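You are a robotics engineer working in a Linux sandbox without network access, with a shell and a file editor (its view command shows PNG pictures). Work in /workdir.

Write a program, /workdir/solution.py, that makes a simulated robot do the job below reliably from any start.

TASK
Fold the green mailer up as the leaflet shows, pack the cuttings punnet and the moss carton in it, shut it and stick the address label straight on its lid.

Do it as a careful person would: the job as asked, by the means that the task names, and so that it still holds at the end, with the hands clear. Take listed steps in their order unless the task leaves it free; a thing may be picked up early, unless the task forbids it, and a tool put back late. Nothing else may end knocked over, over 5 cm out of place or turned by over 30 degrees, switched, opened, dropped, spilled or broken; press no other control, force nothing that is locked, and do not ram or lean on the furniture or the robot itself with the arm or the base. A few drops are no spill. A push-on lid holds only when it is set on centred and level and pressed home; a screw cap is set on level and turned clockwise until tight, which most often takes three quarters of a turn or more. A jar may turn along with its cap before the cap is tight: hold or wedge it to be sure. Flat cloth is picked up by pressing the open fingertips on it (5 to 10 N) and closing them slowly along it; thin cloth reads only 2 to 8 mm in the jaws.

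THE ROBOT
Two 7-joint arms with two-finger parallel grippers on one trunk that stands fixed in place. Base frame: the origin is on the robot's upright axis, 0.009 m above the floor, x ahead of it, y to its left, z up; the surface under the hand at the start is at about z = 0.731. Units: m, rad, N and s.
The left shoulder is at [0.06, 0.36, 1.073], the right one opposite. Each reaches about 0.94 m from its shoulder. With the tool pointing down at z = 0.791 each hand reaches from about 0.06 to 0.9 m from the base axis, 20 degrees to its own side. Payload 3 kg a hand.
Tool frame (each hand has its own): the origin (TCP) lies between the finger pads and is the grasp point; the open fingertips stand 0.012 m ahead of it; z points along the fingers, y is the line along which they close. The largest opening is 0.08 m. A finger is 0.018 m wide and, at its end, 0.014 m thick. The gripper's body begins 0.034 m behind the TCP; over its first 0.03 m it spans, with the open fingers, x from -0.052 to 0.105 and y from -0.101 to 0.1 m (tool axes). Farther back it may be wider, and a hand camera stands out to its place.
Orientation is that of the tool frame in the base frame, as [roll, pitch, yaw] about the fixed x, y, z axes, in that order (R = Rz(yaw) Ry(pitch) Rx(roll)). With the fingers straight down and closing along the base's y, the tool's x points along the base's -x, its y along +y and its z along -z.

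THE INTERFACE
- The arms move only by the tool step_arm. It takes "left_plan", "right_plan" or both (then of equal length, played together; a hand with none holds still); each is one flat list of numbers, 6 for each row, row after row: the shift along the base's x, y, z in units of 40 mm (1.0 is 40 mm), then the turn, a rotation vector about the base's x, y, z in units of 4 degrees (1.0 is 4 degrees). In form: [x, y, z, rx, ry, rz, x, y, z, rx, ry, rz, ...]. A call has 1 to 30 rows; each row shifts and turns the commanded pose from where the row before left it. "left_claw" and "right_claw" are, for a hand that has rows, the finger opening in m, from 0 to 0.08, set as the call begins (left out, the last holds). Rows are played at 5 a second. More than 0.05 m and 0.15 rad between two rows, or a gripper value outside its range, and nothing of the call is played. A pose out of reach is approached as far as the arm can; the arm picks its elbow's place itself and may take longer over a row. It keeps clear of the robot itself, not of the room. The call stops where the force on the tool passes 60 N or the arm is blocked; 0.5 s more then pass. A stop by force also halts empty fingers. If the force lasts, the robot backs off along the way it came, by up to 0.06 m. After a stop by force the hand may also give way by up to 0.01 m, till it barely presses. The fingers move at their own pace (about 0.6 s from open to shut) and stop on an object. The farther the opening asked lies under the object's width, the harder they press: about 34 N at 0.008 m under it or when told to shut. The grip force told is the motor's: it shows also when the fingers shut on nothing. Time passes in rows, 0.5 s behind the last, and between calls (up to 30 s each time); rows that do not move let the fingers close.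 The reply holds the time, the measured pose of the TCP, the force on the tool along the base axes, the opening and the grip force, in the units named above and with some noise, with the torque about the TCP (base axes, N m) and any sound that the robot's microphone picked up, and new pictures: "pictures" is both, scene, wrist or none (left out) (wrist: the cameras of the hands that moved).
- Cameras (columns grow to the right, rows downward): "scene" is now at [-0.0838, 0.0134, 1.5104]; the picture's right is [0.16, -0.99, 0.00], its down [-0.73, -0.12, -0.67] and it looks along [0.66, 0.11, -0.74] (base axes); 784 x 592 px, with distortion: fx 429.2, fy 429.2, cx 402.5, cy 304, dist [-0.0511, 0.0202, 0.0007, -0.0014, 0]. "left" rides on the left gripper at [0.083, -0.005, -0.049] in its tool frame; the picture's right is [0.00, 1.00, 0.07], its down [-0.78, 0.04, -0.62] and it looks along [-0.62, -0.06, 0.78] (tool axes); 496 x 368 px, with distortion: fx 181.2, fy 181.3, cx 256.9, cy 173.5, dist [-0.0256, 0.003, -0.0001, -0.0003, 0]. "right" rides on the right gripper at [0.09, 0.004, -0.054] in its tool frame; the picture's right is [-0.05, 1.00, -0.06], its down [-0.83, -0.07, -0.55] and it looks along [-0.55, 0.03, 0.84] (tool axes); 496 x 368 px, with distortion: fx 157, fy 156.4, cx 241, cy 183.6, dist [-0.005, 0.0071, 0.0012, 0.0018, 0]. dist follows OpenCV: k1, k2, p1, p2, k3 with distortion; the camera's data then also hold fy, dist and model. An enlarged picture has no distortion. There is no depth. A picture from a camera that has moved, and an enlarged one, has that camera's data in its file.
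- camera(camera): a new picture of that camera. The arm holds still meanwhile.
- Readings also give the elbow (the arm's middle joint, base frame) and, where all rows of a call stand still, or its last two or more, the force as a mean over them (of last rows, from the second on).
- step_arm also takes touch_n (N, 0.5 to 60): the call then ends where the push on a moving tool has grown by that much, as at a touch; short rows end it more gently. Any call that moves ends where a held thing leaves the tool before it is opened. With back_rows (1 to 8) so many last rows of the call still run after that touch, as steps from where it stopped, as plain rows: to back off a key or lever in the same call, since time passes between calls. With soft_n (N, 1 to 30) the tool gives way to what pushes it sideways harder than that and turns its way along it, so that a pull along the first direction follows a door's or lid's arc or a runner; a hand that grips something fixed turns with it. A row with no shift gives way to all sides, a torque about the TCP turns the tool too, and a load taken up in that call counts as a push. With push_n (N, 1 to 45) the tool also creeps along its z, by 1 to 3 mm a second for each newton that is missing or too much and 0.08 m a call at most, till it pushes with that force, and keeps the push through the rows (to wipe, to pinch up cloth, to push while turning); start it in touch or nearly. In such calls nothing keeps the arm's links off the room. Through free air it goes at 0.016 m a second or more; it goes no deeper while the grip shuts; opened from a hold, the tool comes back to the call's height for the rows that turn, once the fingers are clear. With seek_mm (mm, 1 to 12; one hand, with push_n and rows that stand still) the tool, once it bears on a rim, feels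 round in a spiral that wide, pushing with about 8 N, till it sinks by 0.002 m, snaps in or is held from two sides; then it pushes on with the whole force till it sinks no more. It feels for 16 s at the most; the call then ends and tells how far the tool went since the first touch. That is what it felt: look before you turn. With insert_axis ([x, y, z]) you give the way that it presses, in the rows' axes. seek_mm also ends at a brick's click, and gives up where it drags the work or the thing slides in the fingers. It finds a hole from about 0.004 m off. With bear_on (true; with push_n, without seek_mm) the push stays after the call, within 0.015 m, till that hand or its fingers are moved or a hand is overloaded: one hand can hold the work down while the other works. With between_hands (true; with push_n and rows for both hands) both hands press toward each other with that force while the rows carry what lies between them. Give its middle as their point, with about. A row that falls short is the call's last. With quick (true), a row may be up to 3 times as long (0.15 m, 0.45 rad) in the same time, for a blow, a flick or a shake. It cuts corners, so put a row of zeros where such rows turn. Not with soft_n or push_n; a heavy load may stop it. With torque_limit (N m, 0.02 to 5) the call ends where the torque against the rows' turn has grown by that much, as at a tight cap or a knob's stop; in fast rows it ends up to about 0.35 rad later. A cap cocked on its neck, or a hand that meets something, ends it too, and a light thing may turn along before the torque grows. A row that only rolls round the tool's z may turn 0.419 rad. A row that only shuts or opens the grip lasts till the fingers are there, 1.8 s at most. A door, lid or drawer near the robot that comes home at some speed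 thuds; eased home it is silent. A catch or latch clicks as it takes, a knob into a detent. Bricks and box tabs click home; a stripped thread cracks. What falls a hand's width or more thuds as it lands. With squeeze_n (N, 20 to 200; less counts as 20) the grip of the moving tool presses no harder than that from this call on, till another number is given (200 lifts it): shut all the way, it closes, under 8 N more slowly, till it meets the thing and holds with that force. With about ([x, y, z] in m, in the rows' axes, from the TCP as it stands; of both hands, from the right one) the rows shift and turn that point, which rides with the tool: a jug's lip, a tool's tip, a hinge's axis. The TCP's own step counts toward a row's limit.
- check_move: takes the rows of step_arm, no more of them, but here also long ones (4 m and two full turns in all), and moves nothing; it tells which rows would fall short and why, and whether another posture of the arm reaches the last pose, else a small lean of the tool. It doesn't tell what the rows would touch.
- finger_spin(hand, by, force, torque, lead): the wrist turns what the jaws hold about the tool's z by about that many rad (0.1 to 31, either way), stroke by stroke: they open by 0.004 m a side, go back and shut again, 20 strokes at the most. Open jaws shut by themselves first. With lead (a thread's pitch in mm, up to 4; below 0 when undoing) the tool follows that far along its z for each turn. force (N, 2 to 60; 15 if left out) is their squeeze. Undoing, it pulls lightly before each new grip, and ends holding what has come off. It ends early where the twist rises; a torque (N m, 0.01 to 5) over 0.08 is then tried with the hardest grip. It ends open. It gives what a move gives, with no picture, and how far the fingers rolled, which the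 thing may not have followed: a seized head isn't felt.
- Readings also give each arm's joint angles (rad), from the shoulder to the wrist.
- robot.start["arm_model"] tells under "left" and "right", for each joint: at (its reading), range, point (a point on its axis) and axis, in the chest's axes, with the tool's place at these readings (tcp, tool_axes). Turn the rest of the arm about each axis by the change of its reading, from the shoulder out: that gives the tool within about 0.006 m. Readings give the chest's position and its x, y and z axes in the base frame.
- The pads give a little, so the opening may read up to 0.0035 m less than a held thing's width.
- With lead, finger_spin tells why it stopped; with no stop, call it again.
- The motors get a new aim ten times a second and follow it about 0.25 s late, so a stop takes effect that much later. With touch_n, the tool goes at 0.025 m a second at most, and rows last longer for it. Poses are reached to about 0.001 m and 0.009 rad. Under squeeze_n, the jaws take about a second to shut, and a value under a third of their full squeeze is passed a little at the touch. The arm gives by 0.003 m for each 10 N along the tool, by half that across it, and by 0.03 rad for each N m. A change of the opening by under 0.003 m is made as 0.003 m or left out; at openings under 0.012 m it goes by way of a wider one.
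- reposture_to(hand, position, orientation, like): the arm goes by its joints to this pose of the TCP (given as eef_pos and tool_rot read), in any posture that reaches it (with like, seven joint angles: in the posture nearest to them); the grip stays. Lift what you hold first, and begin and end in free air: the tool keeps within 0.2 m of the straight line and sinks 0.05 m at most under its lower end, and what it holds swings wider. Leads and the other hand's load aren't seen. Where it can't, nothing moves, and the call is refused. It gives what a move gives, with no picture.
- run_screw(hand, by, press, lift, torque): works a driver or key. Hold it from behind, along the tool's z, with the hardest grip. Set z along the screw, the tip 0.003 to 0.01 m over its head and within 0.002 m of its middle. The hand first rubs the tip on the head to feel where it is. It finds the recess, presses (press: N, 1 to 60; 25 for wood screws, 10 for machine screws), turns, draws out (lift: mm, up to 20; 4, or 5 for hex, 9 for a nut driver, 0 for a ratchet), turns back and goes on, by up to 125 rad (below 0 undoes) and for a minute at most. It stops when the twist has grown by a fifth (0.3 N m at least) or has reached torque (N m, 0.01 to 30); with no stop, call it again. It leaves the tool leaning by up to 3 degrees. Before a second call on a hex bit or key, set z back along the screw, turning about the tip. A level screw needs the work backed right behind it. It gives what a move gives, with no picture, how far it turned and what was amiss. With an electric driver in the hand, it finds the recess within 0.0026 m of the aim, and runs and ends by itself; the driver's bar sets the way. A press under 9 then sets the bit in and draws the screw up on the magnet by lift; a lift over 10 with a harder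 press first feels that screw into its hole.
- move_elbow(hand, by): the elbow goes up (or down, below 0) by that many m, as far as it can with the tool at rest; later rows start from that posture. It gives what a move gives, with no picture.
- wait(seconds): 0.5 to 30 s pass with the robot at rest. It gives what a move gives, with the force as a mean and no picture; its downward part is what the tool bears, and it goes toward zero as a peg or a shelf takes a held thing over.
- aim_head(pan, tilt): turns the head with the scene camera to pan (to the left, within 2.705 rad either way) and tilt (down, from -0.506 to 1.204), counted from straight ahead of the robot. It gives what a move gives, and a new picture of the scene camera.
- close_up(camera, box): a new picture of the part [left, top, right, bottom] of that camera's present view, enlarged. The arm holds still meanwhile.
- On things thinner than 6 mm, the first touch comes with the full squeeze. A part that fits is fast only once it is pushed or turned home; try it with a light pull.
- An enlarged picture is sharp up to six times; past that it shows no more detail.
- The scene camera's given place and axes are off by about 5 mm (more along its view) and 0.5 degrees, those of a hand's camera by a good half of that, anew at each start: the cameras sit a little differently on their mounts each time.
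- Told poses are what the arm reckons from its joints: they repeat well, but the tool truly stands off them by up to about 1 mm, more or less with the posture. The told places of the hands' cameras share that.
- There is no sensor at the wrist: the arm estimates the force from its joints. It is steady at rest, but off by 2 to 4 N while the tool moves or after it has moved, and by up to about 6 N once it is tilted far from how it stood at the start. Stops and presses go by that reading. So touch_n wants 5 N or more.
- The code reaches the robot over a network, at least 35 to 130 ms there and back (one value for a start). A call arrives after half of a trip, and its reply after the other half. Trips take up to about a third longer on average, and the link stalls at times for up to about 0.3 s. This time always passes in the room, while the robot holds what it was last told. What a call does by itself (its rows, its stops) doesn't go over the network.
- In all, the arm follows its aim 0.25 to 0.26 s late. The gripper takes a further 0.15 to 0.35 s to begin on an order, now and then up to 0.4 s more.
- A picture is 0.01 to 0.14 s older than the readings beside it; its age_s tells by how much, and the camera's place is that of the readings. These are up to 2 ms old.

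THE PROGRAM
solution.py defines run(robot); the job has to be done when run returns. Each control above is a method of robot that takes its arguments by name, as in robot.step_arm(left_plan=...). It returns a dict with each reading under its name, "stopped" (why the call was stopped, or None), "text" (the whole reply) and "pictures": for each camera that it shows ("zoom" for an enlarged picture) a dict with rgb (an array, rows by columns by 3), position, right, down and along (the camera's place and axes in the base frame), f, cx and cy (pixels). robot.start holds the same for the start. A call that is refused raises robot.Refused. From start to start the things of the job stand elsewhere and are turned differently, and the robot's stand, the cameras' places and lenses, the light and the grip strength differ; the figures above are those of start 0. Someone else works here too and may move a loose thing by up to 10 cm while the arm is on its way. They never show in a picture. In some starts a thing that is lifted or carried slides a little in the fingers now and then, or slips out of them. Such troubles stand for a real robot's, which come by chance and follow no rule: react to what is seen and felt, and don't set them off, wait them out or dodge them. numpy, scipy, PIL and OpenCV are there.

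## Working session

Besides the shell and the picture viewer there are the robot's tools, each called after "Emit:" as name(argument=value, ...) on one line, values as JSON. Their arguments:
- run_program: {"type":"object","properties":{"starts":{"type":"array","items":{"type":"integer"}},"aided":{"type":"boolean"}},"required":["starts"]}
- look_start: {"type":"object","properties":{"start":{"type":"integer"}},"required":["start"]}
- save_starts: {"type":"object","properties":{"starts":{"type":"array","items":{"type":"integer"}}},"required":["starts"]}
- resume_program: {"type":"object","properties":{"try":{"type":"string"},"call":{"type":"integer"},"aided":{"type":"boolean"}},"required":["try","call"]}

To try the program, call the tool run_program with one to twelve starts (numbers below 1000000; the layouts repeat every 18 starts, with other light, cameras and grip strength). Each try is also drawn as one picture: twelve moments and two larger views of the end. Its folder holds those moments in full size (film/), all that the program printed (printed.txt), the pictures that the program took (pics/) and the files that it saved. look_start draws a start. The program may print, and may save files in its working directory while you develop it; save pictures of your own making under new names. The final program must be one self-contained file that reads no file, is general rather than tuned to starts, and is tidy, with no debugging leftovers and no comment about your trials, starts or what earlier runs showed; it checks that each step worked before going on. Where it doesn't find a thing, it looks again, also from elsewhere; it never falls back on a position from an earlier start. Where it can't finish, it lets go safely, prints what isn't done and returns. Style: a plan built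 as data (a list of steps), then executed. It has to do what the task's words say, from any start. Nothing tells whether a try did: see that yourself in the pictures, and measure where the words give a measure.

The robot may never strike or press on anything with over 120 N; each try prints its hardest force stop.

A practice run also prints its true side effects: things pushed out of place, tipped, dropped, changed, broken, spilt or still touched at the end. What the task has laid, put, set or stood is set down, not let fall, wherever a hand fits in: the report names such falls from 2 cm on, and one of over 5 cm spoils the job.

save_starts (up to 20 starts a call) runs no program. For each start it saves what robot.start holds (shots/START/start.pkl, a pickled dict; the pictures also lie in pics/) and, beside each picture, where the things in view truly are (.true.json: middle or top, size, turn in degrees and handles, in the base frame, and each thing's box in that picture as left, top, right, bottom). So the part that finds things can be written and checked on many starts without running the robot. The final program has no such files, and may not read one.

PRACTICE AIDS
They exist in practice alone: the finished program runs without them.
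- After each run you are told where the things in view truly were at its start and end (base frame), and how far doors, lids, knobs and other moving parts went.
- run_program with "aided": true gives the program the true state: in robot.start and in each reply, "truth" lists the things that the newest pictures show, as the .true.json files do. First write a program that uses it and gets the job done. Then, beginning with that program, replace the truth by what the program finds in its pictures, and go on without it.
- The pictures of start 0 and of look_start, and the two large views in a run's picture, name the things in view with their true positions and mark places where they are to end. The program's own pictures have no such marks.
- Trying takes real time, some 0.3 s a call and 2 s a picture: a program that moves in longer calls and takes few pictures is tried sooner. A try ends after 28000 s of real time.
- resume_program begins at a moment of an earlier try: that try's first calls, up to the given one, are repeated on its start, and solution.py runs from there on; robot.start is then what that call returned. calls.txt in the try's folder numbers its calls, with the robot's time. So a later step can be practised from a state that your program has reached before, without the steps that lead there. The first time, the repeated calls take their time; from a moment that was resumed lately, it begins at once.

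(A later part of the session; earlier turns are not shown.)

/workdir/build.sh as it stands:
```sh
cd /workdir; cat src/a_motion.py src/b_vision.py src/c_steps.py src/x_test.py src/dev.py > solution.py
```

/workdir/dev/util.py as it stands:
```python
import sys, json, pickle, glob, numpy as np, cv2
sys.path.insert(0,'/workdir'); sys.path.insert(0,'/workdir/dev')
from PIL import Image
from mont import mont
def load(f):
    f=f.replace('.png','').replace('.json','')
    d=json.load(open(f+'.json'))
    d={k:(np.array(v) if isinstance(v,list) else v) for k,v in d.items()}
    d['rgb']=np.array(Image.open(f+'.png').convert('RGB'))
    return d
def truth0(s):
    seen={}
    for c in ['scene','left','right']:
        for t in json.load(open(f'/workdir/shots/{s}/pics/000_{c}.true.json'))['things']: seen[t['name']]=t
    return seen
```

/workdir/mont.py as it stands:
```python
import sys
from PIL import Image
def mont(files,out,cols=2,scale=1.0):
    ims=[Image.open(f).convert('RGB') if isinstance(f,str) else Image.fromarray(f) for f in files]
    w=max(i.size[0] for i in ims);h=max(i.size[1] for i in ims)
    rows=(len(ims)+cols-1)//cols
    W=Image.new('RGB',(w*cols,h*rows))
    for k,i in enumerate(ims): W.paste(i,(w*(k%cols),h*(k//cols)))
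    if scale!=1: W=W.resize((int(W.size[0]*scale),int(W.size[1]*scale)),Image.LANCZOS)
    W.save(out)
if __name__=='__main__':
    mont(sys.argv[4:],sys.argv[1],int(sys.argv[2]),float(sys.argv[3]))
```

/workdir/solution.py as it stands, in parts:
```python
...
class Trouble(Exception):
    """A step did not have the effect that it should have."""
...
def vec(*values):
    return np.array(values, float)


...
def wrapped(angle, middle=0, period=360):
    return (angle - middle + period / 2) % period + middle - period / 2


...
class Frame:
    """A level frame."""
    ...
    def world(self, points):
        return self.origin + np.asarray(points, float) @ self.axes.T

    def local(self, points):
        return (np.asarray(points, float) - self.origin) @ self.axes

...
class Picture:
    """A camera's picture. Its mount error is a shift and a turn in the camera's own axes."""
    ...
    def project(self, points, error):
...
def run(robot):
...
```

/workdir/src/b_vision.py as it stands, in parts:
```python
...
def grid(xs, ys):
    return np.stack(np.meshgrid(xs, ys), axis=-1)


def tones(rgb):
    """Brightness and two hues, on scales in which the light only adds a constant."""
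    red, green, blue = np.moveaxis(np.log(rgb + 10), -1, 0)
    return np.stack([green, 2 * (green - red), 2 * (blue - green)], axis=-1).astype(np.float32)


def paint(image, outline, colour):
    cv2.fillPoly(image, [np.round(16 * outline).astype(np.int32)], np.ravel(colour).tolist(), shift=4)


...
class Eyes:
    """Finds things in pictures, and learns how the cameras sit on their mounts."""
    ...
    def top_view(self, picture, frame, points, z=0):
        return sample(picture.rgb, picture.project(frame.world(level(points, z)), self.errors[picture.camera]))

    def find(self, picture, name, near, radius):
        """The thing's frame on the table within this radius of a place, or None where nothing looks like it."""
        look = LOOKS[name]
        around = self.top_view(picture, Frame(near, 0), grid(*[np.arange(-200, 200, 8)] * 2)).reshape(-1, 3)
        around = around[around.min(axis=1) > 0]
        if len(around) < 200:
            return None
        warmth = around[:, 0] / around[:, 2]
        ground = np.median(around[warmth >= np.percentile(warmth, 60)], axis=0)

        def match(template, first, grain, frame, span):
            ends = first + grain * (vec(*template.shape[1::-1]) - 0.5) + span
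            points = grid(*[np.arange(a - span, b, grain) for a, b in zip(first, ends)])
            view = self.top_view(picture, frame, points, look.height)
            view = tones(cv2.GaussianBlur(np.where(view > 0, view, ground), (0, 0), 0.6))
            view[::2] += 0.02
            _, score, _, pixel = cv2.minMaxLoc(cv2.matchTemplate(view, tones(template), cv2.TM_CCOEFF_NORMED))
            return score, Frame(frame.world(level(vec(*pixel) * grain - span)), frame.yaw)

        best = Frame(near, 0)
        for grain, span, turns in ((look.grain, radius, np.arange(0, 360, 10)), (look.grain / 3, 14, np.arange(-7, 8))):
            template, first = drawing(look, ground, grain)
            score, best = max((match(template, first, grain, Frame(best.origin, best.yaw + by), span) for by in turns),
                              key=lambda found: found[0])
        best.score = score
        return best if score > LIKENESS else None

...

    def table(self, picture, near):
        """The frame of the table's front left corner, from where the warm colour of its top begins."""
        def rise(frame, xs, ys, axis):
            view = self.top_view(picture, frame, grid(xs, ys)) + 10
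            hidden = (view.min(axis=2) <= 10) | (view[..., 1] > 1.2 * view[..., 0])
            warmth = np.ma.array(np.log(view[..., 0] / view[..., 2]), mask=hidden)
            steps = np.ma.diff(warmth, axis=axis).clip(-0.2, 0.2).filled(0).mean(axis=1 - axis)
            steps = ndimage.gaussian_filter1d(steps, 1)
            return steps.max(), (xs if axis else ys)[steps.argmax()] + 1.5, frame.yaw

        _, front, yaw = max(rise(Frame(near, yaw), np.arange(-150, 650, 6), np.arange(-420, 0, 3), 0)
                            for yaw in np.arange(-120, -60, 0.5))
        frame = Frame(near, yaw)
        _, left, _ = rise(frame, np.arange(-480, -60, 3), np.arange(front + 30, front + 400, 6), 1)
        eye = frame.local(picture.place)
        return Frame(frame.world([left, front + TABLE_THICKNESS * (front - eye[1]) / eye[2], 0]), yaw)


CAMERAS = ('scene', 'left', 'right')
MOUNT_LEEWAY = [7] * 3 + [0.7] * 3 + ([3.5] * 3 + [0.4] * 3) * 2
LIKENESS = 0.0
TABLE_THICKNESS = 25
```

View /workdir/start0/pics/000_scene.png

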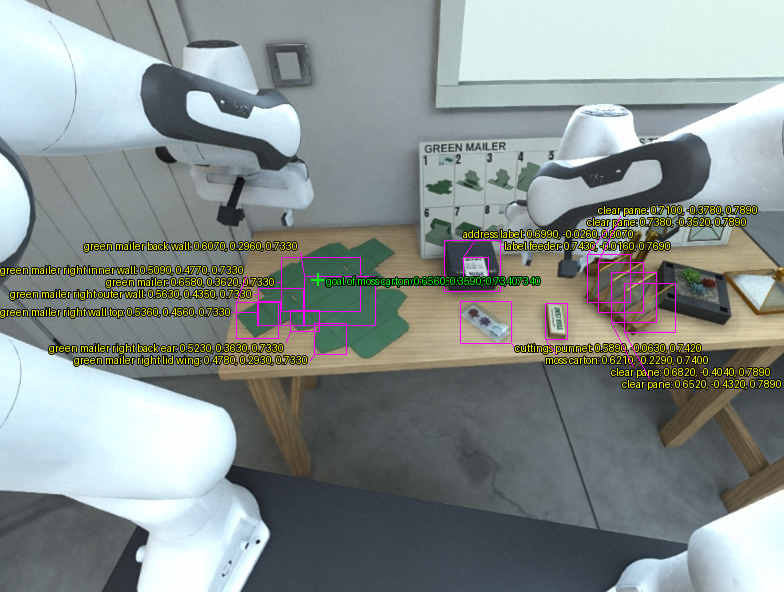

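View /tmp/m.png

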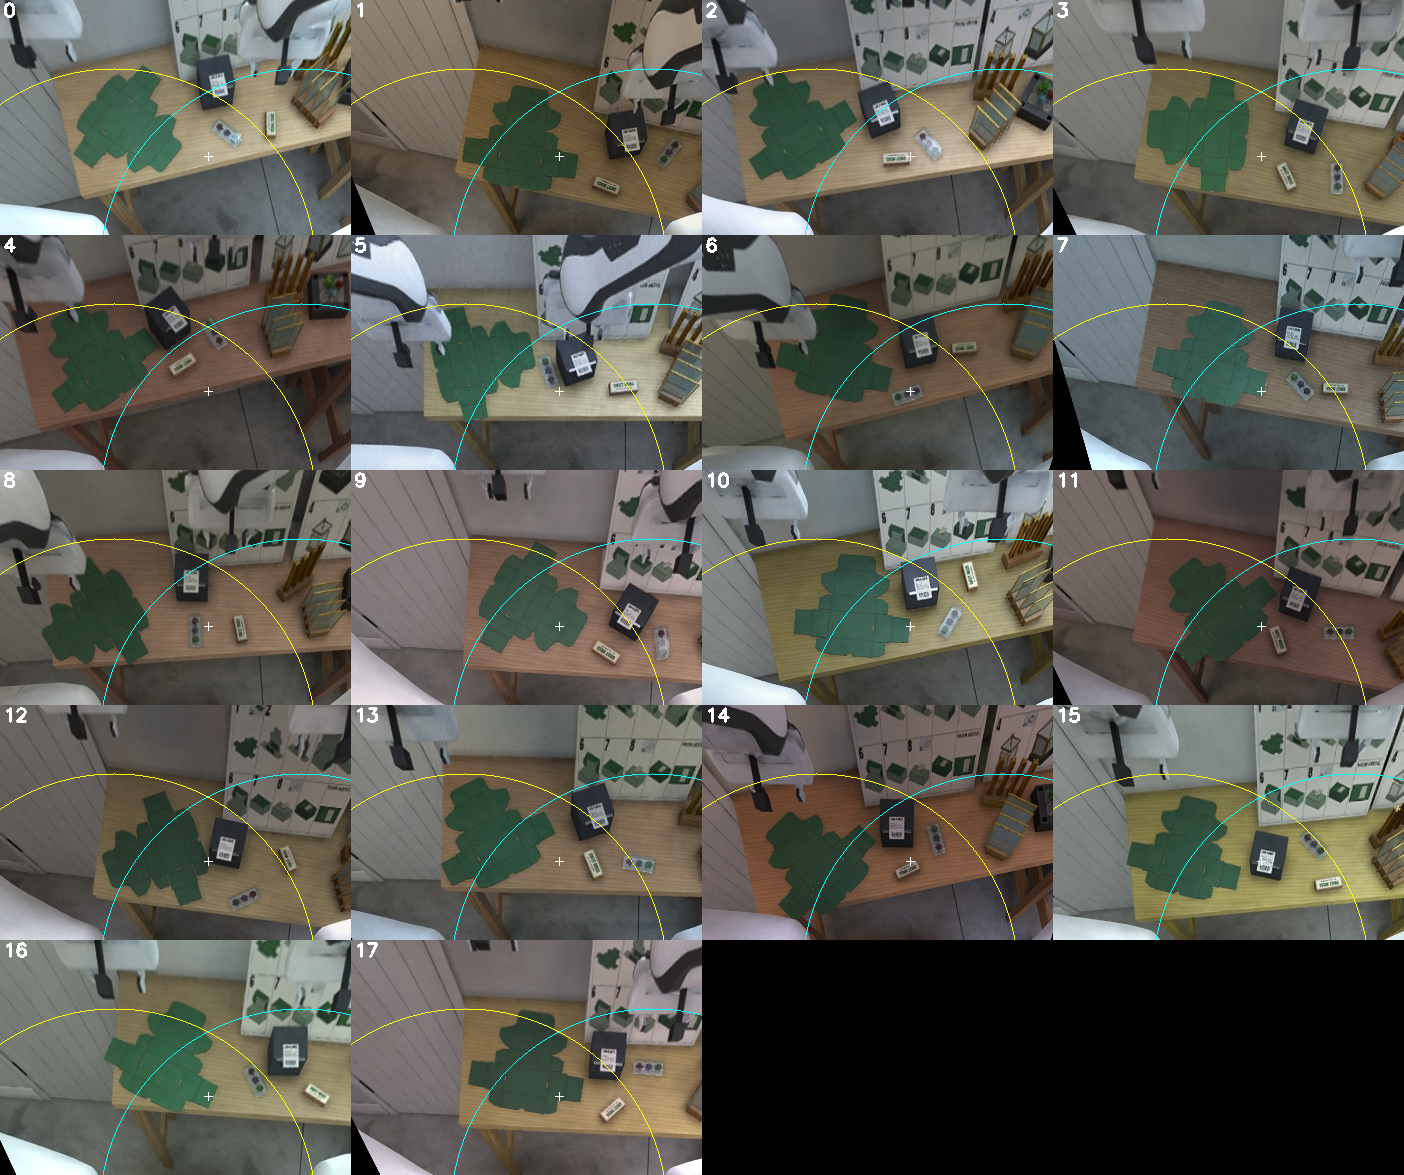

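```bash
cd /workdir && python3 dev/vtest.py; python3 - <<'E'
import sys; sys.path[:0]=['dev']
from util import *
T=truth0(0)
for k,t in T.items():
    if 'green mailer ' not in k: print(k,{a:b for a,b in t.items() if a not in('name','box')})
E
```

```text
0 0.88 [-13. -14.] +0 >  [ 3. -2.] +0 z-1 n659 | 0.68 [-12.  -0.] -2 | 0.61 [-0. -3.] -1 | 0.64 [ 4. -2.] +2 9s
1 0.93 [3. 3.] +0 >  [ 2. -1.] -0 z-2 n582 tab +1.5 | 0.87 [-7.  5.] +0 | 0.75 [ 2. -2.] +0 | 0.61 [ 4. -2.] +1 9s
2 0.92 [ 2. -1.] +0 >  [ 3. -1.] +0 z-4 n618 | 0.58 [-9. -3.] -2 | 0.56 [ 4. -3.] +0 | 0.63 [ 7. -1.] +1 7s
3 0.96 [-4. -4.] +0 >  [-2. -3.] -0 z+1 n716 tab +0.0 | 0.86 [-10.  -0.] -1 | 0.65 [-2. -4.] +0 | 0.65 [ 1. -5.] +1 7s
4 0.94 [9. 6.] +0 >  [4. 0.] -0 z-3 n595 tab -0.5 | 0.84 [-10.  -1.] -2 | 0.73 [ 3. -2.] +0 | 0.65 [ 6. -1.] +3 9s
5 0.81 [-11.   2.] +0 >  [3. 3.] +0 z-4 n681 tab -1.0 | 0.69 [-7. -0.] +0 | 0.43 [ 275. -104.] +66 | 0.57 [365. -58.] -57 10s
6 0.86 [25. -7.] +0 >  [ 3. -2.] -0 z-2 n687 | 0.84 [-7. -3.] +0 | 0.72 [ 6. -4.] +0 | 0.64 [ 7. -4.] +2 8s
7 0.83 [-6.  4.] +0 >  [-2. -1.] -0 z-1 n644 | 0.81 [-10.   1.] -1 | 0.57 [-0.  1.] +0 | 0.68 [1. 0.] +0 7s
8 0.80 [-20.   5.] +0 >  [ 1. -1.] +0 z-4 n547 tab +0.0 | 0.86 [-7. -4.] +0 | 0.70 [ 2. -5.] +0 | 0.71 [ 7. -3.] +0 8s
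9 0.91 [ 8. -1.] +0 >  [ 0. -1.] -0 z+1 n592 | 0.62 [-12.   4.] +0 | 0.69 [-2. -2.] +0 | 0.68 [-0. -4.] +0 8s
10 0.76 [-5. -6.] -1 >  [-2. -1.] +0 z-5 n700 | 0.64 [-11.   2.] +0 | 0.54 [-1. -1.] +0 | 0.51 [ 2. -0.] +2 8s
11 0.92 [-9.  5.] +0 >  [ 3. -2.] -0 z-4 n545 tab +11.0 | 0.81 [-7.  1.] +0 | 0.70 [ 7. -3.] +0 | 0.66 [ 4. -3.] +0 9s
12 0.86 [ 1. -5.] +0 >  [ 2. -3.] +0 z-4 n586 tab +0.5 | 0.85 [-7. -3.] +0 | 0.63 [ 4. -6.] +0 | 0.70 [ 5. -5.] +0 7s
13 0.93 [-10.  11.] +0 >  [-3.  1.] -0 z+0 n595 tab +0.0 | 0.80 [-12.   5.] +1 | 0.66 [-2. -1.] +0 | 0.64 [-0.  1.] +2 8s
14 0.91 [11.  3.] +0 >  [2. 1.] +0 z-3 n586 tab +3.5 | 0.86 [-8.  3.] -1 | 0.82 [ 4. -1.] +0 | 0.67 [5. 0.] +0 7s
15 0.86 [-12. -14.] +0 >  [-0. -1.] +0 z-1 n600 tab +0.0 | 0.84 [-11.   2.] +0 | 0.65 [ 1. -2.] +0 | 0.66 [ 2. -2.] +0 7s
16 0.93 [22. -1.] -1 >  [ 3. -1.] -1 z-0 n716 | 0.84 [-8.  2.] -1 | 0.58 [ 2. -5.] +0 | 0.59 [ 5. -4.] +2 7s
17 0.82 [-21.   6.] +1 >  [3. 1.] +1 z-4 n696 tab -1.0 | 0.81 [-8.  4.] +1 | 0.69 [ 4. -2.] +0 | 0.67 [7. 0.] +0 7s
18 0.94 [-1. 13.] +0 >  [2. 1.] +0 z+2 n640 tab -1.0 | 0.85 [-11.   1.] +0 | 0.66 [ 1. -2.] -1 | 0.63 [ 3. -0.] +3 7s
19 0.90 [-12.  -2.] +0 >  [-2. -1.] -0 z-1 n604 tab +1.5 | 0.83 [-13.   4.] +0 | 0.75 [-3. -2.] +0 | 0.64 [-1. -2.] +1 8s
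20 0.89 [27. 14.] +0 >  [2. 0.] +0 z-3 n631 tab +1.5 | 0.73 [-10.   1.] -2 | 0.63 [ 3. -1.] +0 | 0.63 [5. 1.] +1 7s
22 0.93 [-10.   7.] +0 >  [5. 3.] +0 z-7 n616 tab -1.0 | 0.73 [-7.  2.] -1 | 0.71 [5. 1.] +0 | 0.65 [8. 2.] +2 8s
36 0.84 [0. 6.] +0 >  [2. 2.] +0 z-0 n616 tab -1.0 | 0.85 [-8.  3.] +0 | 0.55 [2. 2.] -1 | 0.61 [5. 2.] +2 7s
37 0.89 [ 3. -8.] +0 >  [-1. -2.] -0 z-2 n570 tab +1.0 | 0.84 [-13.   2.] +0 | 0.70 [-2. -3.] +0 | 0.66 [-0. -4.] +1 7s
38 0.79 [22.  7.] +0 >  [-0.  1.] +0 z-2 n548 tab +1.0 | 0.84 [-12.   2.] -1 | 0.78 [ 0. -1.] +0 | 0.61 [1. 1.] +1 4s
40 0.77 [-2.  3.] +0 >  [4. 1.] -0 z-5 n525 tab -1.0 | 0.83 [-10.   1.] -1 | 0.67 [3. 1.] +0 | 0.62 [6. 1.] +2 2s
green mailer {'centre': [0.658, 0.362, 0.733], 'size': [0.176, 0.103, 0.003], 'yaw': 142.0, 'tilt': 0, 'foot_top_z': [0.731, 0.734]}
cuttings punnet {'centre': [0.589, -0.063, 0.742], 'size': [0.115, 0.046, 0.022], 'yaw': 52.0, 'tilt': 0, 'foot_top_z': [0.731, 0.753]}
moss carton {'centre': [0.621, -0.229, 0.74], 'size': [0.095, 0.038, 0.018], 'yaw': -178.0, 'tilt': 0, 'foot_top_z': [0.731, 0.749]}
address label {'centre': [0.699, -0.026, 0.807], 'size': [0.052, 0.076, 0.0], 'yaw': -78.0, 'tilt': 0, 'foot_top_z': [0.806, 0.807]}
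label feeder {'centre': [0.743, -0.016, 0.769], 'size': [0.12, 0.118, 0.075], 'yaw': -78.0, 'tilt': 0, 'foot_top_z': [0.731, 0.806]}
clear pane {'centre': [0.652, -0.432, 0.789], 'size': [0.111, 0.003, 0.103], 'yaw': -47.0, 'tilt': 2, 'foot_top_z': [0.737, 0.841]}
```

```bash
cd /workdir && cat > /tmp/t.py <<'E'
import sys,pickle; sys.path[:0]=['/workdir','/workdir/dev']
from solution import *
from util import *
TB=pickle.load(open('/tmp/tables.pkl','rb')); ims=[]
for s in (5,11,14,7,1,20):
    d=pickle.load(open(f'shots/{s}/start.pkl','rb')); p=Picture('scene',d['pictures']['scene']); tb,er,b=TB[s]
    im=np.clip(p.rgb*1.4,0,255).astype('u1').copy()
    for q in p.project(tb.world([(x,0,0) for x in range(0,1200,100)]+[(0,y,0) for y in range(0,501,100)]),er['scene']): cv2.circle(im,tuple(q.round().astype(int).tolist()),1,(0,255,255),-1)
    ims.append(im[200:520,80:700])
mont(ims,'/tmp/m.png',2,1)
E
python3 /tmp/t.py
```

```text
(no output)
```

View /tmp/m.png

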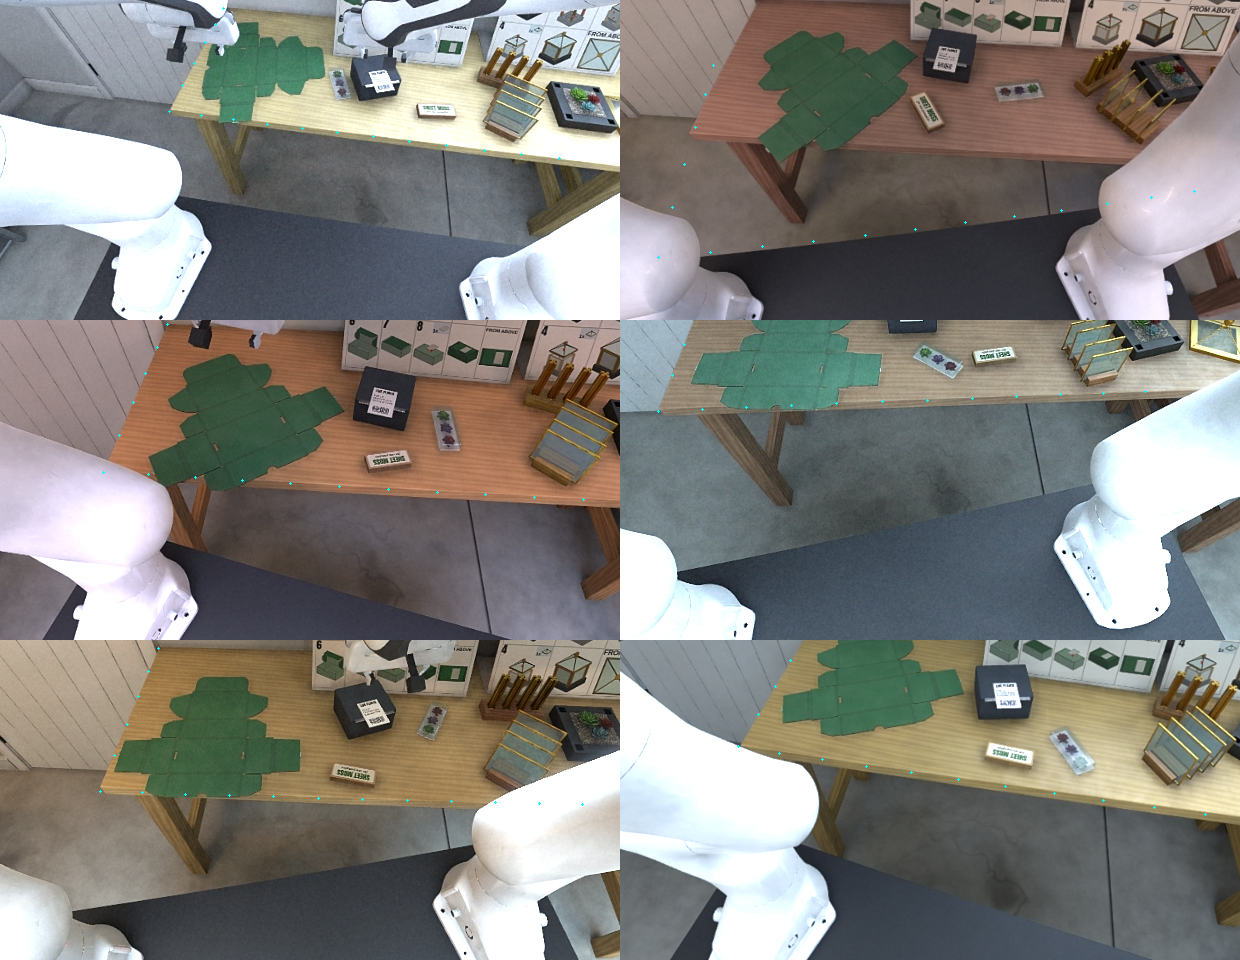

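```bash
cd /workdir && python3 - <<'E'
s=open('src/b_vision.py').read()
a=s.index("    def table(self, picture, near):"); b=s.index("CAMERAS = (")
s=s[:a]+'''    def table(self, picture, near):
        """The frame of the table's front left corner: where its hue begins, then where its front face's two lines run."""
        hue = tones(self.ground(picture, near))[1:]

        def beginning(view):
            match = np.exp(-np.sum((tones(view)[..., 1:] - hue) ** 2, axis=-1) / (0.1 + np.linalg.norm(hue) / 4) ** 2)
            hidden = (view.min(axis=2) <= 0) | (view[..., 1] > 1.2 * view[..., 0])
            return ndimage.gaussian_filter1d(np.ma.diff(np.ma.array(match, mask=hidden), axis=0).filled(0).mean(axis=1), 2)

        def face(frame):
            eye, ys = frame.local(picture.place), np.arange(-40, 60)
            rows = tones(self.top_view(picture, frame, grid(np.arange(-150, 750, 5), ys)))
            lines = ndimage.gaussian_filter1d(rows, 1.5, axis=0, order=1).clip(-0.03, 0.03).mean(axis=1)
            lower = np.interp(ys + TABLE_THICKNESS * eye[1] / eye[2], ys, np.linalg.norm(lines[:, 1:], axis=1))
            return max(zip(lines[:, 0] + lower, ys))

        xs, ys = np.arange(-150, 750, 6), np.arange(-420, 0, 3)
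        _, front, yaw = max((*max(zip(beginning(self.top_view(picture, Frame(near, yaw), grid(xs, ys))), ys)), yaw)
                            for yaw in np.arange(-120, -60))
        edge = Frame(near, yaw).world([0, front, 0])
        _, front, yaw = max((*face(Frame(edge, yaw + by)), yaw + by) for by in np.arange(-4, 4, 0.2))
        frame, xs = Frame(Frame(edge, yaw).world([0, front, 0]), yaw), np.arange(-480, -60, 3)
        left = xs[beginning(self.top_view(picture, frame, grid(xs, np.arange(30, 450, 6)).swapaxes(0, 1))).argmax()]
        return Frame(frame.world([left, 0, 0]), yaw)


'''+s[b:]
a=s.index("        around = self.top_view(picture, Frame(near, 0)"); b=s.index("        def match(template")
s=s[:a]+"        ground = self.ground(picture, near)\n\n"+s[b:]
s=s.replace('''    def find(self, picture, name, near, radius):''','''    def ground(self, picture, near):
        """The table's colour around this place: it is the warmest that covers much of it."""
        around = self.top_view(picture, Frame(near, 0), grid(*[np.arange(-240, 240, 8)] * 2)).reshape(-1, 3)
        around = around[around.min(axis=1) > 0]
        if len(around) < 200:
            raise Trouble('the %s camera does not show the place' % picture.camera)
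        warmth = around[:, 0] / around[:, 2]
        return np.median(around[warmth >= np.percentile(warmth, 65)], axis=0)

    def find(self, picture, name, near, radius):''')
open('src/b_vision.py','w').write(s)
E
sh build.sh; cat > dev/ttest.py <<'E'
import sys,pickle; sys.path[:0]=['/workdir','/workdir/dev']
from solution import *
from util import *
TB=pickle.load(open('/tmp/tables.pkl','rb'))
for s in sorted(TB,key=lambda s:(s%18,s)):
    d=pickle.load(open(f'shots/{s}/start.pkl','rb')); p=Picture('scene',d['pictures']['scene']); tb,er,b=TB[s]; T={**truth0(s%18),**truth0(s)}
    E=Eyes(None); E.errors=er; tb=E.table(p,b.world([0,40,0])); TB[s]=tb,er,b
    def L(n): 
        t=T.get(n)
        return '-' if t is None else '%4.0f,%3.0f,%4.0f'%(*tb.local(1000*vec(*t['centre']))[:2],wrapped(t['yaw']-tb.yaw))
    print('%2d'%s,'tb %.0f,%.0f,%.1f'%(*tb.origin[:2],tb.yaw),'| leaf',L('mailer leaflet'),'| M',L('green mailer'),'| F',L('label feeder'),'| P',L('cuttings punnet'),'| C',L('moss carton'))
pickle.dump(TB,open('/tmp/tables.pkl','wb'))
E
python3 dev/ttest.py
```

```text
 0 tb 352,505,-76.4 | leaf - | M  211,263,-142 | F  598,257,  -2 | P  608, 96, 128 | C  777, 88,-102
18 tb 351,504,-76.2 | leaf  689,416,   1 | M  212,264,-142 | F  599,257,  -2 | P  608, 96, 128 | C  777, 88,-102
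36 tb 354,507,-76.2 | leaf  690,412,   1 | M  213,260,-142 | F  600,253,  -2 | P  609, 92, 128 | C  778, 84,-102
 1 tb 443,398,-102.4 | leaf  685,403,  -1 | M  238, 98,   3 | F  610,230,  21 | P  791,229,  63 | C  583, 55, 170
19 tb 426,398,-101.4 | leaf  688,408,  -2 | M  236,110,   2 | F  611,235,  20 | P  791,233,  62 | C  581, 61, 169
37 tb 432,395,-102.0 | leaf  682,409,  -1 | M  234,106,   3 | F  607,235,  21 | P  787,234,  63 | C  579, 60, 170
 2 tb 327,641,-81.6 | leaf - | M  254,204,  23 | F  566,228,  13 | P  730,107, 123 | C  597, 69, 175
20 tb 328,642,-81.6 | leaf  722,409,  -1 | M  256,203,  23 | F  568,226,  13 | P  732,106, 123 | C  599, 68, 175
38 tb 326,643,-81.6 | leaf  722,410,  -1 | M  256,204,  23 | F  568,228,  13 | P  732,108, 123 | C  599, 70, 175
 3 tb 433,497,-100.2 | leaf  701,420,   0 | M  291,217,  95 | F  616,258,  -9 | P  769,125, 101 | C  579, 94, -54
 4 tb 356,655,-76.6 | leaf  705,416,   1 | M  306,151,  22 | F  584,238,  24 | P  742,188, -69 | C  597, 94,-161
22 tb 358,661,-76.6 | leaf  710,413,   1 | M  311,148,  22 | F  590,235,  24 | P  747,185, -69 | C  603, 91,-161
40 tb 357,657,-76.6 | leaf  706,414,   1 | M  307,149,  22 | F  586,236,  24 | P  744,186, -69 | C  599, 92,-161
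 5 tb 415,525,-90.6 | leaf  659,372,   2 | M  162,195, -77 | F  591,177,  20 | P  488,166, -71 | C  775,103,   7
 6 tb 307,491,-75.4 | leaf - | M  251,212, -28 | F  575,184,  -2 | P  495, 36,   4 | C  743,145, 170
 7 tb 531,483,-99.8 | leaf - | M  273,103,  -3 | F  571,253,  -0 | P  627,108, -37 | C  761,113,-172
 8 tb 364,594,-86.6 | leaf  706,418,   1 | M  236,195, 118 | F  564,260,  -5 | P  563, 91,  88 | C  736, 85,  98
 9 tb 349,371,-93.8 | leaf - | M  195,268,-115 | F  619,203, -27 | P  749,128, 100 | C  541, 76, 151
10 tb 281,504,-77.2 | leaf - | M  315,153, -17 | F  592,217,  -2 | P  684, 86,  47 | C  793,239,  93
11 tb 458,496,-100.8 | leaf  707,414,  -0 | M  348,135,  51 | F  608,247,  -9 | P  786,169,-168 | C  559, 90, -61
12 tb 372,454,-97.2 | leaf  677,400,   0 | M  288,211, 116 | F - | P  589, 51,  33 | C  735,219, 119
13 tb 409,446,-91.6 | leaf  708,421,   1 | M  219,149,  29 | F - | P  748,101, 172 | C  577, 91, -65
14 tb 265,582,-77.4 | leaf  709,405,  -4 | M  297,120,  32 | F  594,209, -13 | P  735,158, -87 | C  599, 59,-167
15 tb 291,504,-84.6 | leaf  723,394,   1 | M  209,189, -18 | F  537,160, -17 | P  720,220, 129 | C  759, 62,-175
16 tb 456,373,-94.0 | leaf - | M  180,124, -20 | F  641,200,   5 | P  540,120, 121 | C  773, 81, -28
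17 tb 412,385,-93.0 | leaf  681,411,   1 | M  255,171,  -7 | F  555,242,  -1 | P  722,242, 179 | C  591, 69,-135
```

```bash
cd /workdir && cat > /tmp/t.py <<'E'
import sys,pickle; sys.path[:0]=['/workdir','/workdir/dev']
from solution import *
from util import *
TB=pickle.load(open('/tmp/tables.pkl','rb')); ims=[]
for s in (1,19,37,5,14,15,7,11,10,12):
    d=pickle.load(open(f'shots/{s}/start.pkl','rb')); p=Picture('scene',d['pictures']['scene']); tb,er,b=TB[s]
    E=Eyes(None); E.errors=er
    im=np.clip(1.4*E.top_view(p,tb,grid(np.arange(-60,1100),np.arange(45,-46,-1))),0,255).astype('u1').copy()
    im[45,::8]=(0,255,255); im[::4,60]=(0,255,255); im[-1]=0; cv2.putText(im,str(s),(3,16),0,.6,(255,255,255),2)
    ims.append(im)
mont(ims,'/tmp/m.png',1,1)
E
python3 /tmp/t.py
```

```text
(no output)
```

View /tmp/m.png

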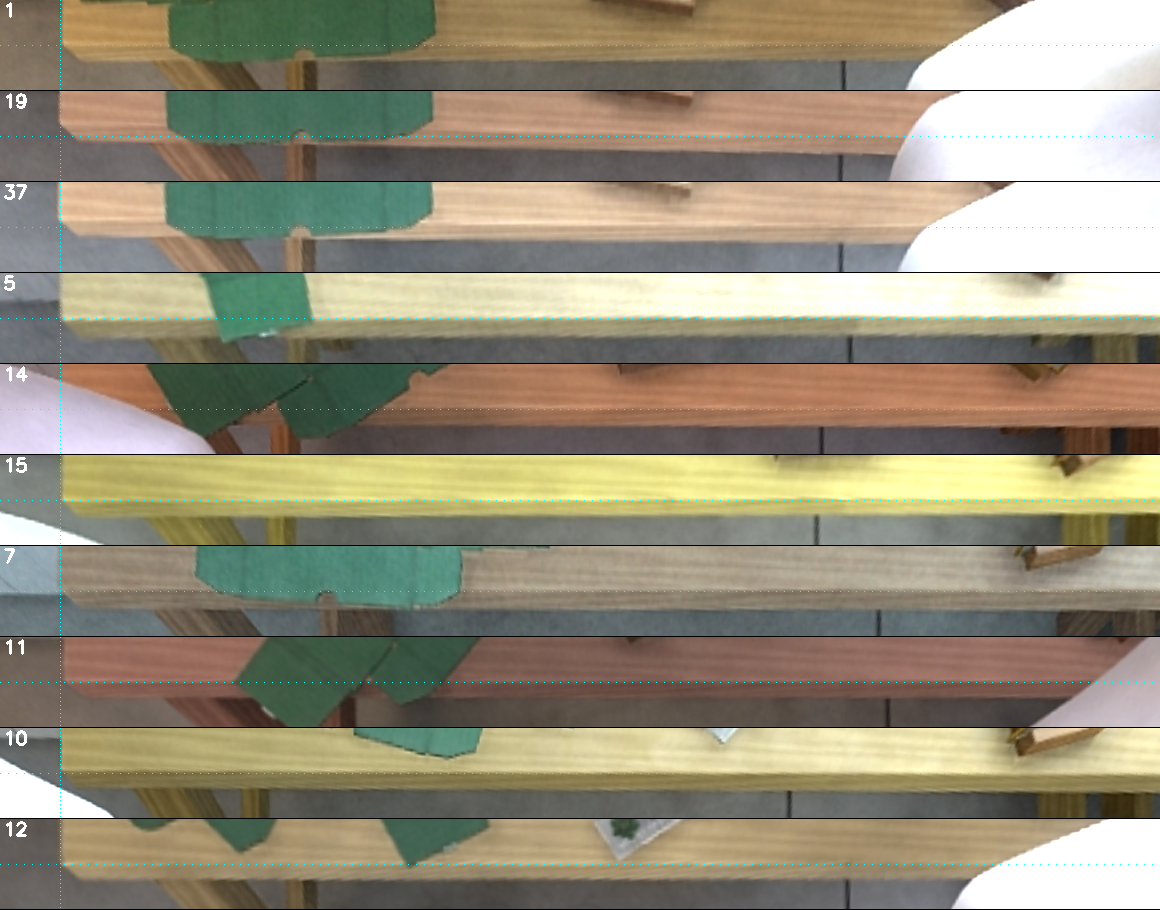

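```bash
cd /workdir && python3 - <<'E'
s=open('src/b_vision.py').read()
a=s.index("    def table(self, picture, near):"); b=s.index("CAMERAS = (")
s=s[:a]+'''    def table(self, picture, near):
        """The frame of the table's front left corner, from the lines along which its hue begins."""
        hue = tones(self.ground(picture, near))[1:]

        def beginning(frame, points, places):
            view = self.top_view(picture, frame, points)
            match = 1 - np.minimum(np.linalg.norm(tones(view)[..., 1:] - hue, axis=-1) / (0.1 + np.linalg.norm(hue) / 2), 1)
            hidden = ndimage.maximum_filter((view.min(axis=2) <= 0) | (view[..., 1] > 1.2 * view[..., 0]), (9, 1))
            rise = np.ma.diff(np.ma.array(match, mask=hidden), axis=0).filled(0).mean(axis=1)
            return (*max(zip(ndimage.gaussian_filter1d(rise, 2), places)), frame.yaw)

        frame = Frame(near, -90)
        for ys, turns in ((np.arange(-420, 0, 3), np.arange(-30, 30)), (np.arange(-30, 30), np.arange(-2, 2, 0.2))):
            points = grid(np.arange(-150, 750, 6), ys)
            _, front, yaw = max(beginning(Frame(frame.origin, frame.yaw + by), points, ys) for by in turns)
            frame = Frame(Frame(frame.origin, yaw).world([0, front, 0]), yaw)
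        xs, eye = np.arange(-480, -60, 3), frame.local(picture.place)
        left = beginning(frame, grid(xs, np.arange(50, 450, 6)).swapaxes(0, 1), xs)[1]
        return Frame(frame.world([left, -TABLE_THICKNESS * eye[1] / eye[2], 0]), frame.yaw)


'''+s[b:]
open('src/b_vision.py','w').write(s)
E
sh build.sh; python3 dev/ttest.py | cut -c1-62
```

```text
 0 tb 352,505,-76.6 | leaf - | M  210,265,-141 | F  597,260,  
18 tb 348,504,-76.2 | leaf  689,418,   1 | M  212,267,-142 | F
36 tb 350,506,-76.2 | leaf  690,416,   1 | M  213,265,-142 | F
 1 tb 443,398,-102.4 | leaf  685,402,  -1 | M  238, 97,   3 | 
19 tb 432,400,-102.0 | leaf  686,410,  -1 | M  238,107,   3 | 
37 tb 434,395,-102.2 | leaf  681,409,  -1 | M  233,104,   3 | 
 2 tb 323,640,-81.4 | leaf - | M  255,207,  22 | F  567,230,  
20 tb 323,639,-81.2 | leaf  722,410,  -2 | M  254,207,  22 | F
38 tb 322,642,-81.4 | leaf  724,412,  -2 | M  257,207,  22 | F
 3 tb 429,497,-100.0 | leaf  703,422,   0 | M  292,220,  95 | 
 4 tb 353,655,-76.6 | leaf  705,419,   1 | M  306,154,  22 | F
22 tb 354,660,-76.6 | leaf  710,417,   1 | M  311,152,  22 | F
40 tb 354,653,-76.4 | leaf  705,416,   0 | M  305,152,  21 | F
 5 tb 408,525,-90.2 | leaf  662,374,   1 | M  164,201, -78 | F
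 6 tb 307,491,-75.6 | leaf - | M  250,213, -27 | F  574,187,  
 7 tb 531,482,-99.8 | leaf - | M  273,103,  -3 | F  571,253,  
 8 tb 358,591,-86.4 | leaf  704,421,   0 | M  234,200, 117 | F
 9 tb 342,372,-93.4 | leaf - | M  197,273,-116 | F  621,205, -
10 tb 283,504,-77.6 | leaf - | M  314,153, -16 | F  591,219,  
11 tb 455,497,-100.8 | leaf  707,417,  -0 | M  348,139,  51 | 
12 tb 365,452,-96.8 | leaf  677,401,  -0 | M  286,215, 116 | F
13 tb 404,443,-91.2 | leaf  708,421,   0 | M  217,153,  28 | F
14 tb 265,582,-77.4 | leaf  709,405,  -4 | M  297,120,  32 | F
15 tb 286,501,-84.2 | leaf  722,394,   0 | M  207,193, -19 | F
16 tb 450,373,-93.8 | leaf - | M  181,129, -20 | F  642,204,  
17 tb 407,385,-92.8 | leaf  683,412,   1 | M  256,174,  -7 | F
```

```bash
cd /workdir && sed -i 's/for s in (1,19,37,5,14,15,7,11,10,12)/for s in (1,19,37,5,12)/' /tmp/t.py && python3 /tmp/t.py
```

```text
(no output)
```

View /tmp/m.png

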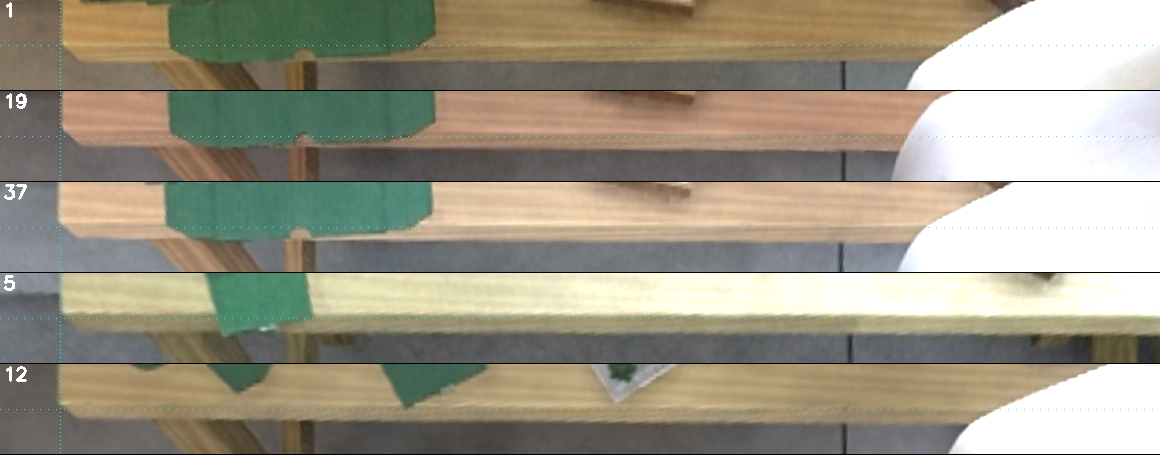

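```bash
cd /workdir && python3 - <<'E'
s=open('src/b_vision.py').read()
s=s.replace('''        hue = tones(self.ground(picture, near))[1:]
''','''        ground = self.ground(picture, near)
''')
s=s.replace('''            match = 1 - np.minimum(np.linalg.norm(tones(view)[..., 1:] - hue, axis=-1) / (0.1 + np.linalg.norm(hue) / 2), 1)
''','''            match = bareness(view, ground) * np.minimum(view[..., 0] / ground[0], 0.8) ** 2
''')
s=s.replace('''def paint(image''','''def bareness(rgb, ground):
    """How well the hue matches the bare table's, from 0 to 1."""
    hue = tones(ground)[1:]
    return 1 - np.minimum(np.linalg.norm(tones(rgb)[..., 1:] - hue, axis=-1) / (0.1 + np.linalg.norm(hue) / 2), 1)


def paint(image''')
open('src/b_vision.py','w').write(s)
E
sh build.sh; python3 dev/ttest.py
```

```text
 0 tb 352,504,-76.6 | leaf - | M  208,265,-141 | F  596,260,  -1 | P  606, 99, 129 | C  775, 92,-101
18 tb 349,507,-76.4 | leaf  690,419,   1 | M  214,266,-142 | F  601,259,  -2 | P  610, 99, 128 | C  779, 91,-102
36 tb 351,506,-76.2 | leaf  690,415,   1 | M  213,264,-142 | F  600,256,  -2 | P  609, 95, 128 | C  778, 87,-102
 1 tb 439,399,-102.0 | leaf  688,402,  -1 | M  239,100,   3 | F  612,229,  21 | P  792,228,  63 | C  584, 55, 170
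19 tb 434,399,-102.2 | leaf  685,410,  -1 | M  237,105,   3 | F  610,236,  21 | P  790,236,  63 | C  582, 61, 170
37 tb 434,395,-102.2 | leaf  681,409,  -1 | M  233,104,   3 | F  606,235,  21 | P  786,235,  63 | C  578, 60, 170
 2 tb 324,640,-81.4 | leaf - | M  255,206,  22 | F  567,229,  12 | P  731,108, 122 | C  598, 70, 174
20 tb 326,639,-81.4 | leaf  720,409,  -2 | M  254,205,  22 | F  565,227,  12 | P  729,106, 122 | C  596, 69, 174
38 tb 322,642,-81.4 | leaf  724,412,  -2 | M  257,207,  22 | F  569,230,  12 | P  733,109, 122 | C  600, 72, 174
 3 tb 430,497,-100.0 | leaf  703,421,   0 | M  292,219,  95 | F  617,259,  -9 | P  769,126, 101 | C  580, 95, -54
 4 tb 353,655,-76.6 | leaf  706,419,   1 | M  306,154,  22 | F  585,241,  24 | P  743,191, -69 | C  598, 97,-161
22 tb 354,657,-76.4 | leaf  709,415,   0 | M  309,152,  21 | F  588,238,  23 | P  745,187, -70 | C  600, 94,-162
40 tb 354,653,-76.4 | leaf  705,416,   0 | M  305,152,  21 | F  584,238,  23 | P  741,188, -70 | C  596, 94,-162
 5 tb 411,525,-90.4 | leaf  661,374,   1 | M  163,199, -78 | F  592,180,  19 | P  488,169, -72 | C  776,105,   6
 6 tb 307,491,-75.6 | leaf - | M  250,213, -27 | F  574,187,  -1 | P  495, 39,   5 | C  743,148, 171
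 7 tb 530,483,-99.8 | leaf - | M  273,104,  -3 | F  571,254,  -0 | P  627,109, -37 | C  761,113,-172
 8 tb 359,591,-86.4 | leaf  704,420,   0 | M  234,199, 117 | F  562,263,  -6 | P  561, 94,  87 | C  734, 88,  97
 9 tb 345,372,-93.6 | leaf - | M  196,271,-115 | F  620,205, -27 | P  749,130, 100 | C  541, 78, 151
10 tb 281,503,-77.4 | leaf - | M  315,154, -17 | F  591,219,  -2 | P  683, 89,  47 | C  792,242,  93
11 tb 456,497,-100.8 | leaf  707,416,  -0 | M  348,138,  51 | F  608,249,  -9 | P  786,171,-168 | C  559, 92, -61
12 tb 365,452,-96.8 | leaf  677,401,  -0 | M  286,215, 116 | F - | P  586, 53,  33 | C  734,220, 119
13 tb 405,443,-91.4 | leaf  707,422,   0 | M  216,152,  28 | F - | P  746,102, 171 | C  574, 93, -66
14 tb 266,582,-77.6 | leaf  708,406,  -3 | M  297,120,  33 | F  593,210, -12 | P  735,160, -86 | C  599, 61,-166
15 tb 286,501,-84.2 | leaf  722,394,   0 | M  207,193, -19 | F  535,162, -18 | P  719,220, 128 | C  757, 62,-176
16 tb 451,373,-93.8 | leaf - | M  181,128, -20 | F  642,203,   5 | P  541,123, 121 | C  773, 83, -28
17 tb 407,385,-92.8 | leaf  683,412,   1 | M  256,174,  -7 | F  556,244,  -1 | P  723,243, 179 | C  591, 72,-135
```

```bash
cd /workdir
f=$(ls runs/*/pics/*zoom.json | head -1); echo $f; cat $f | tr -d ' \n'; echo; cat $(dirname $f)/$(ls $(dirname $f) | grep scene.json | head -1) | tr -d ' \n'; python3 - <<'E'
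import pickle,sys
sys.path[:0]=['dev']
from util import *
d=pickle.load(open('shots/1/start.pkl','rb')); print(); print(d['arm_model']['right']['range']); print([k for k in d])
print({s:(truth0(s).get('label feeder') or {}).get('size') for s in range(18) if (truth0(s).get('label feeder') or {}).get('size')!=[0.12,0.118,0.075]}, truth0(1)['mailer leaflet'])
E
```

```text
runs/002_start1/pics/002_zoom.json
{"position":[-0.0889,-0.012,1.5031],"right":[-0.1591,-0.9873,0.0001],"down":[-0.7905,0.1274,-0.599],"along":[0.5914,-0.0954,-0.8007],"f":1505.6,"cx":81.4,"cy":732.3,"age_s":0.033}
{"position":[-0.089,-0.0121,1.5031],"right":[-0.1591,-0.9873,0.0],"down":[-0.7905,0.1274,-0.599],"along":[0.5914,-0.0953,-0.8007],"f":392.2,"cx":393.5,"cy":306.8,"fy":392.6,"dist":[-0.0526,0.0108,0.0007,-0.0006,0],"model":"radial","age_s":0.049}
[[-2.86234, 2.86234], [-1.72788, 1.72788], [-2.86234, 2.86234], [0.10472, 3.03687], [-2.86234, 2.86234], [-0.57596, 3.12414], [-3.64774, 2.07694]]
['stopped', 'text', 'time_s', 'left_eef_pos', 'left_tool_rot', 'left_force', 'left_moment', 'left_opening', 'left_grasp_force', 'left_joint angles', 'left_elbow', 'right_eef_pos', 'right_tool_rot', 'right_force', 'right_moment', 'right_opening', 'right_grasp_force', 'right_joint angles', 'right_elbow', 'chest position', 'chest axes', 'head pan, tilt', 'pictures', 'arm_model']
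{12: None, 13: None} {'name': 'mailer leaflet', 'centre': [0.689, -0.357, 0.876], 'size': [0.42, 0.155, 0.283], 'yaw': -103.0, 'tilt': 0, 'foot_top_z': [0.735, 1.018], 'box': [54, 185, 319, 339]}
```

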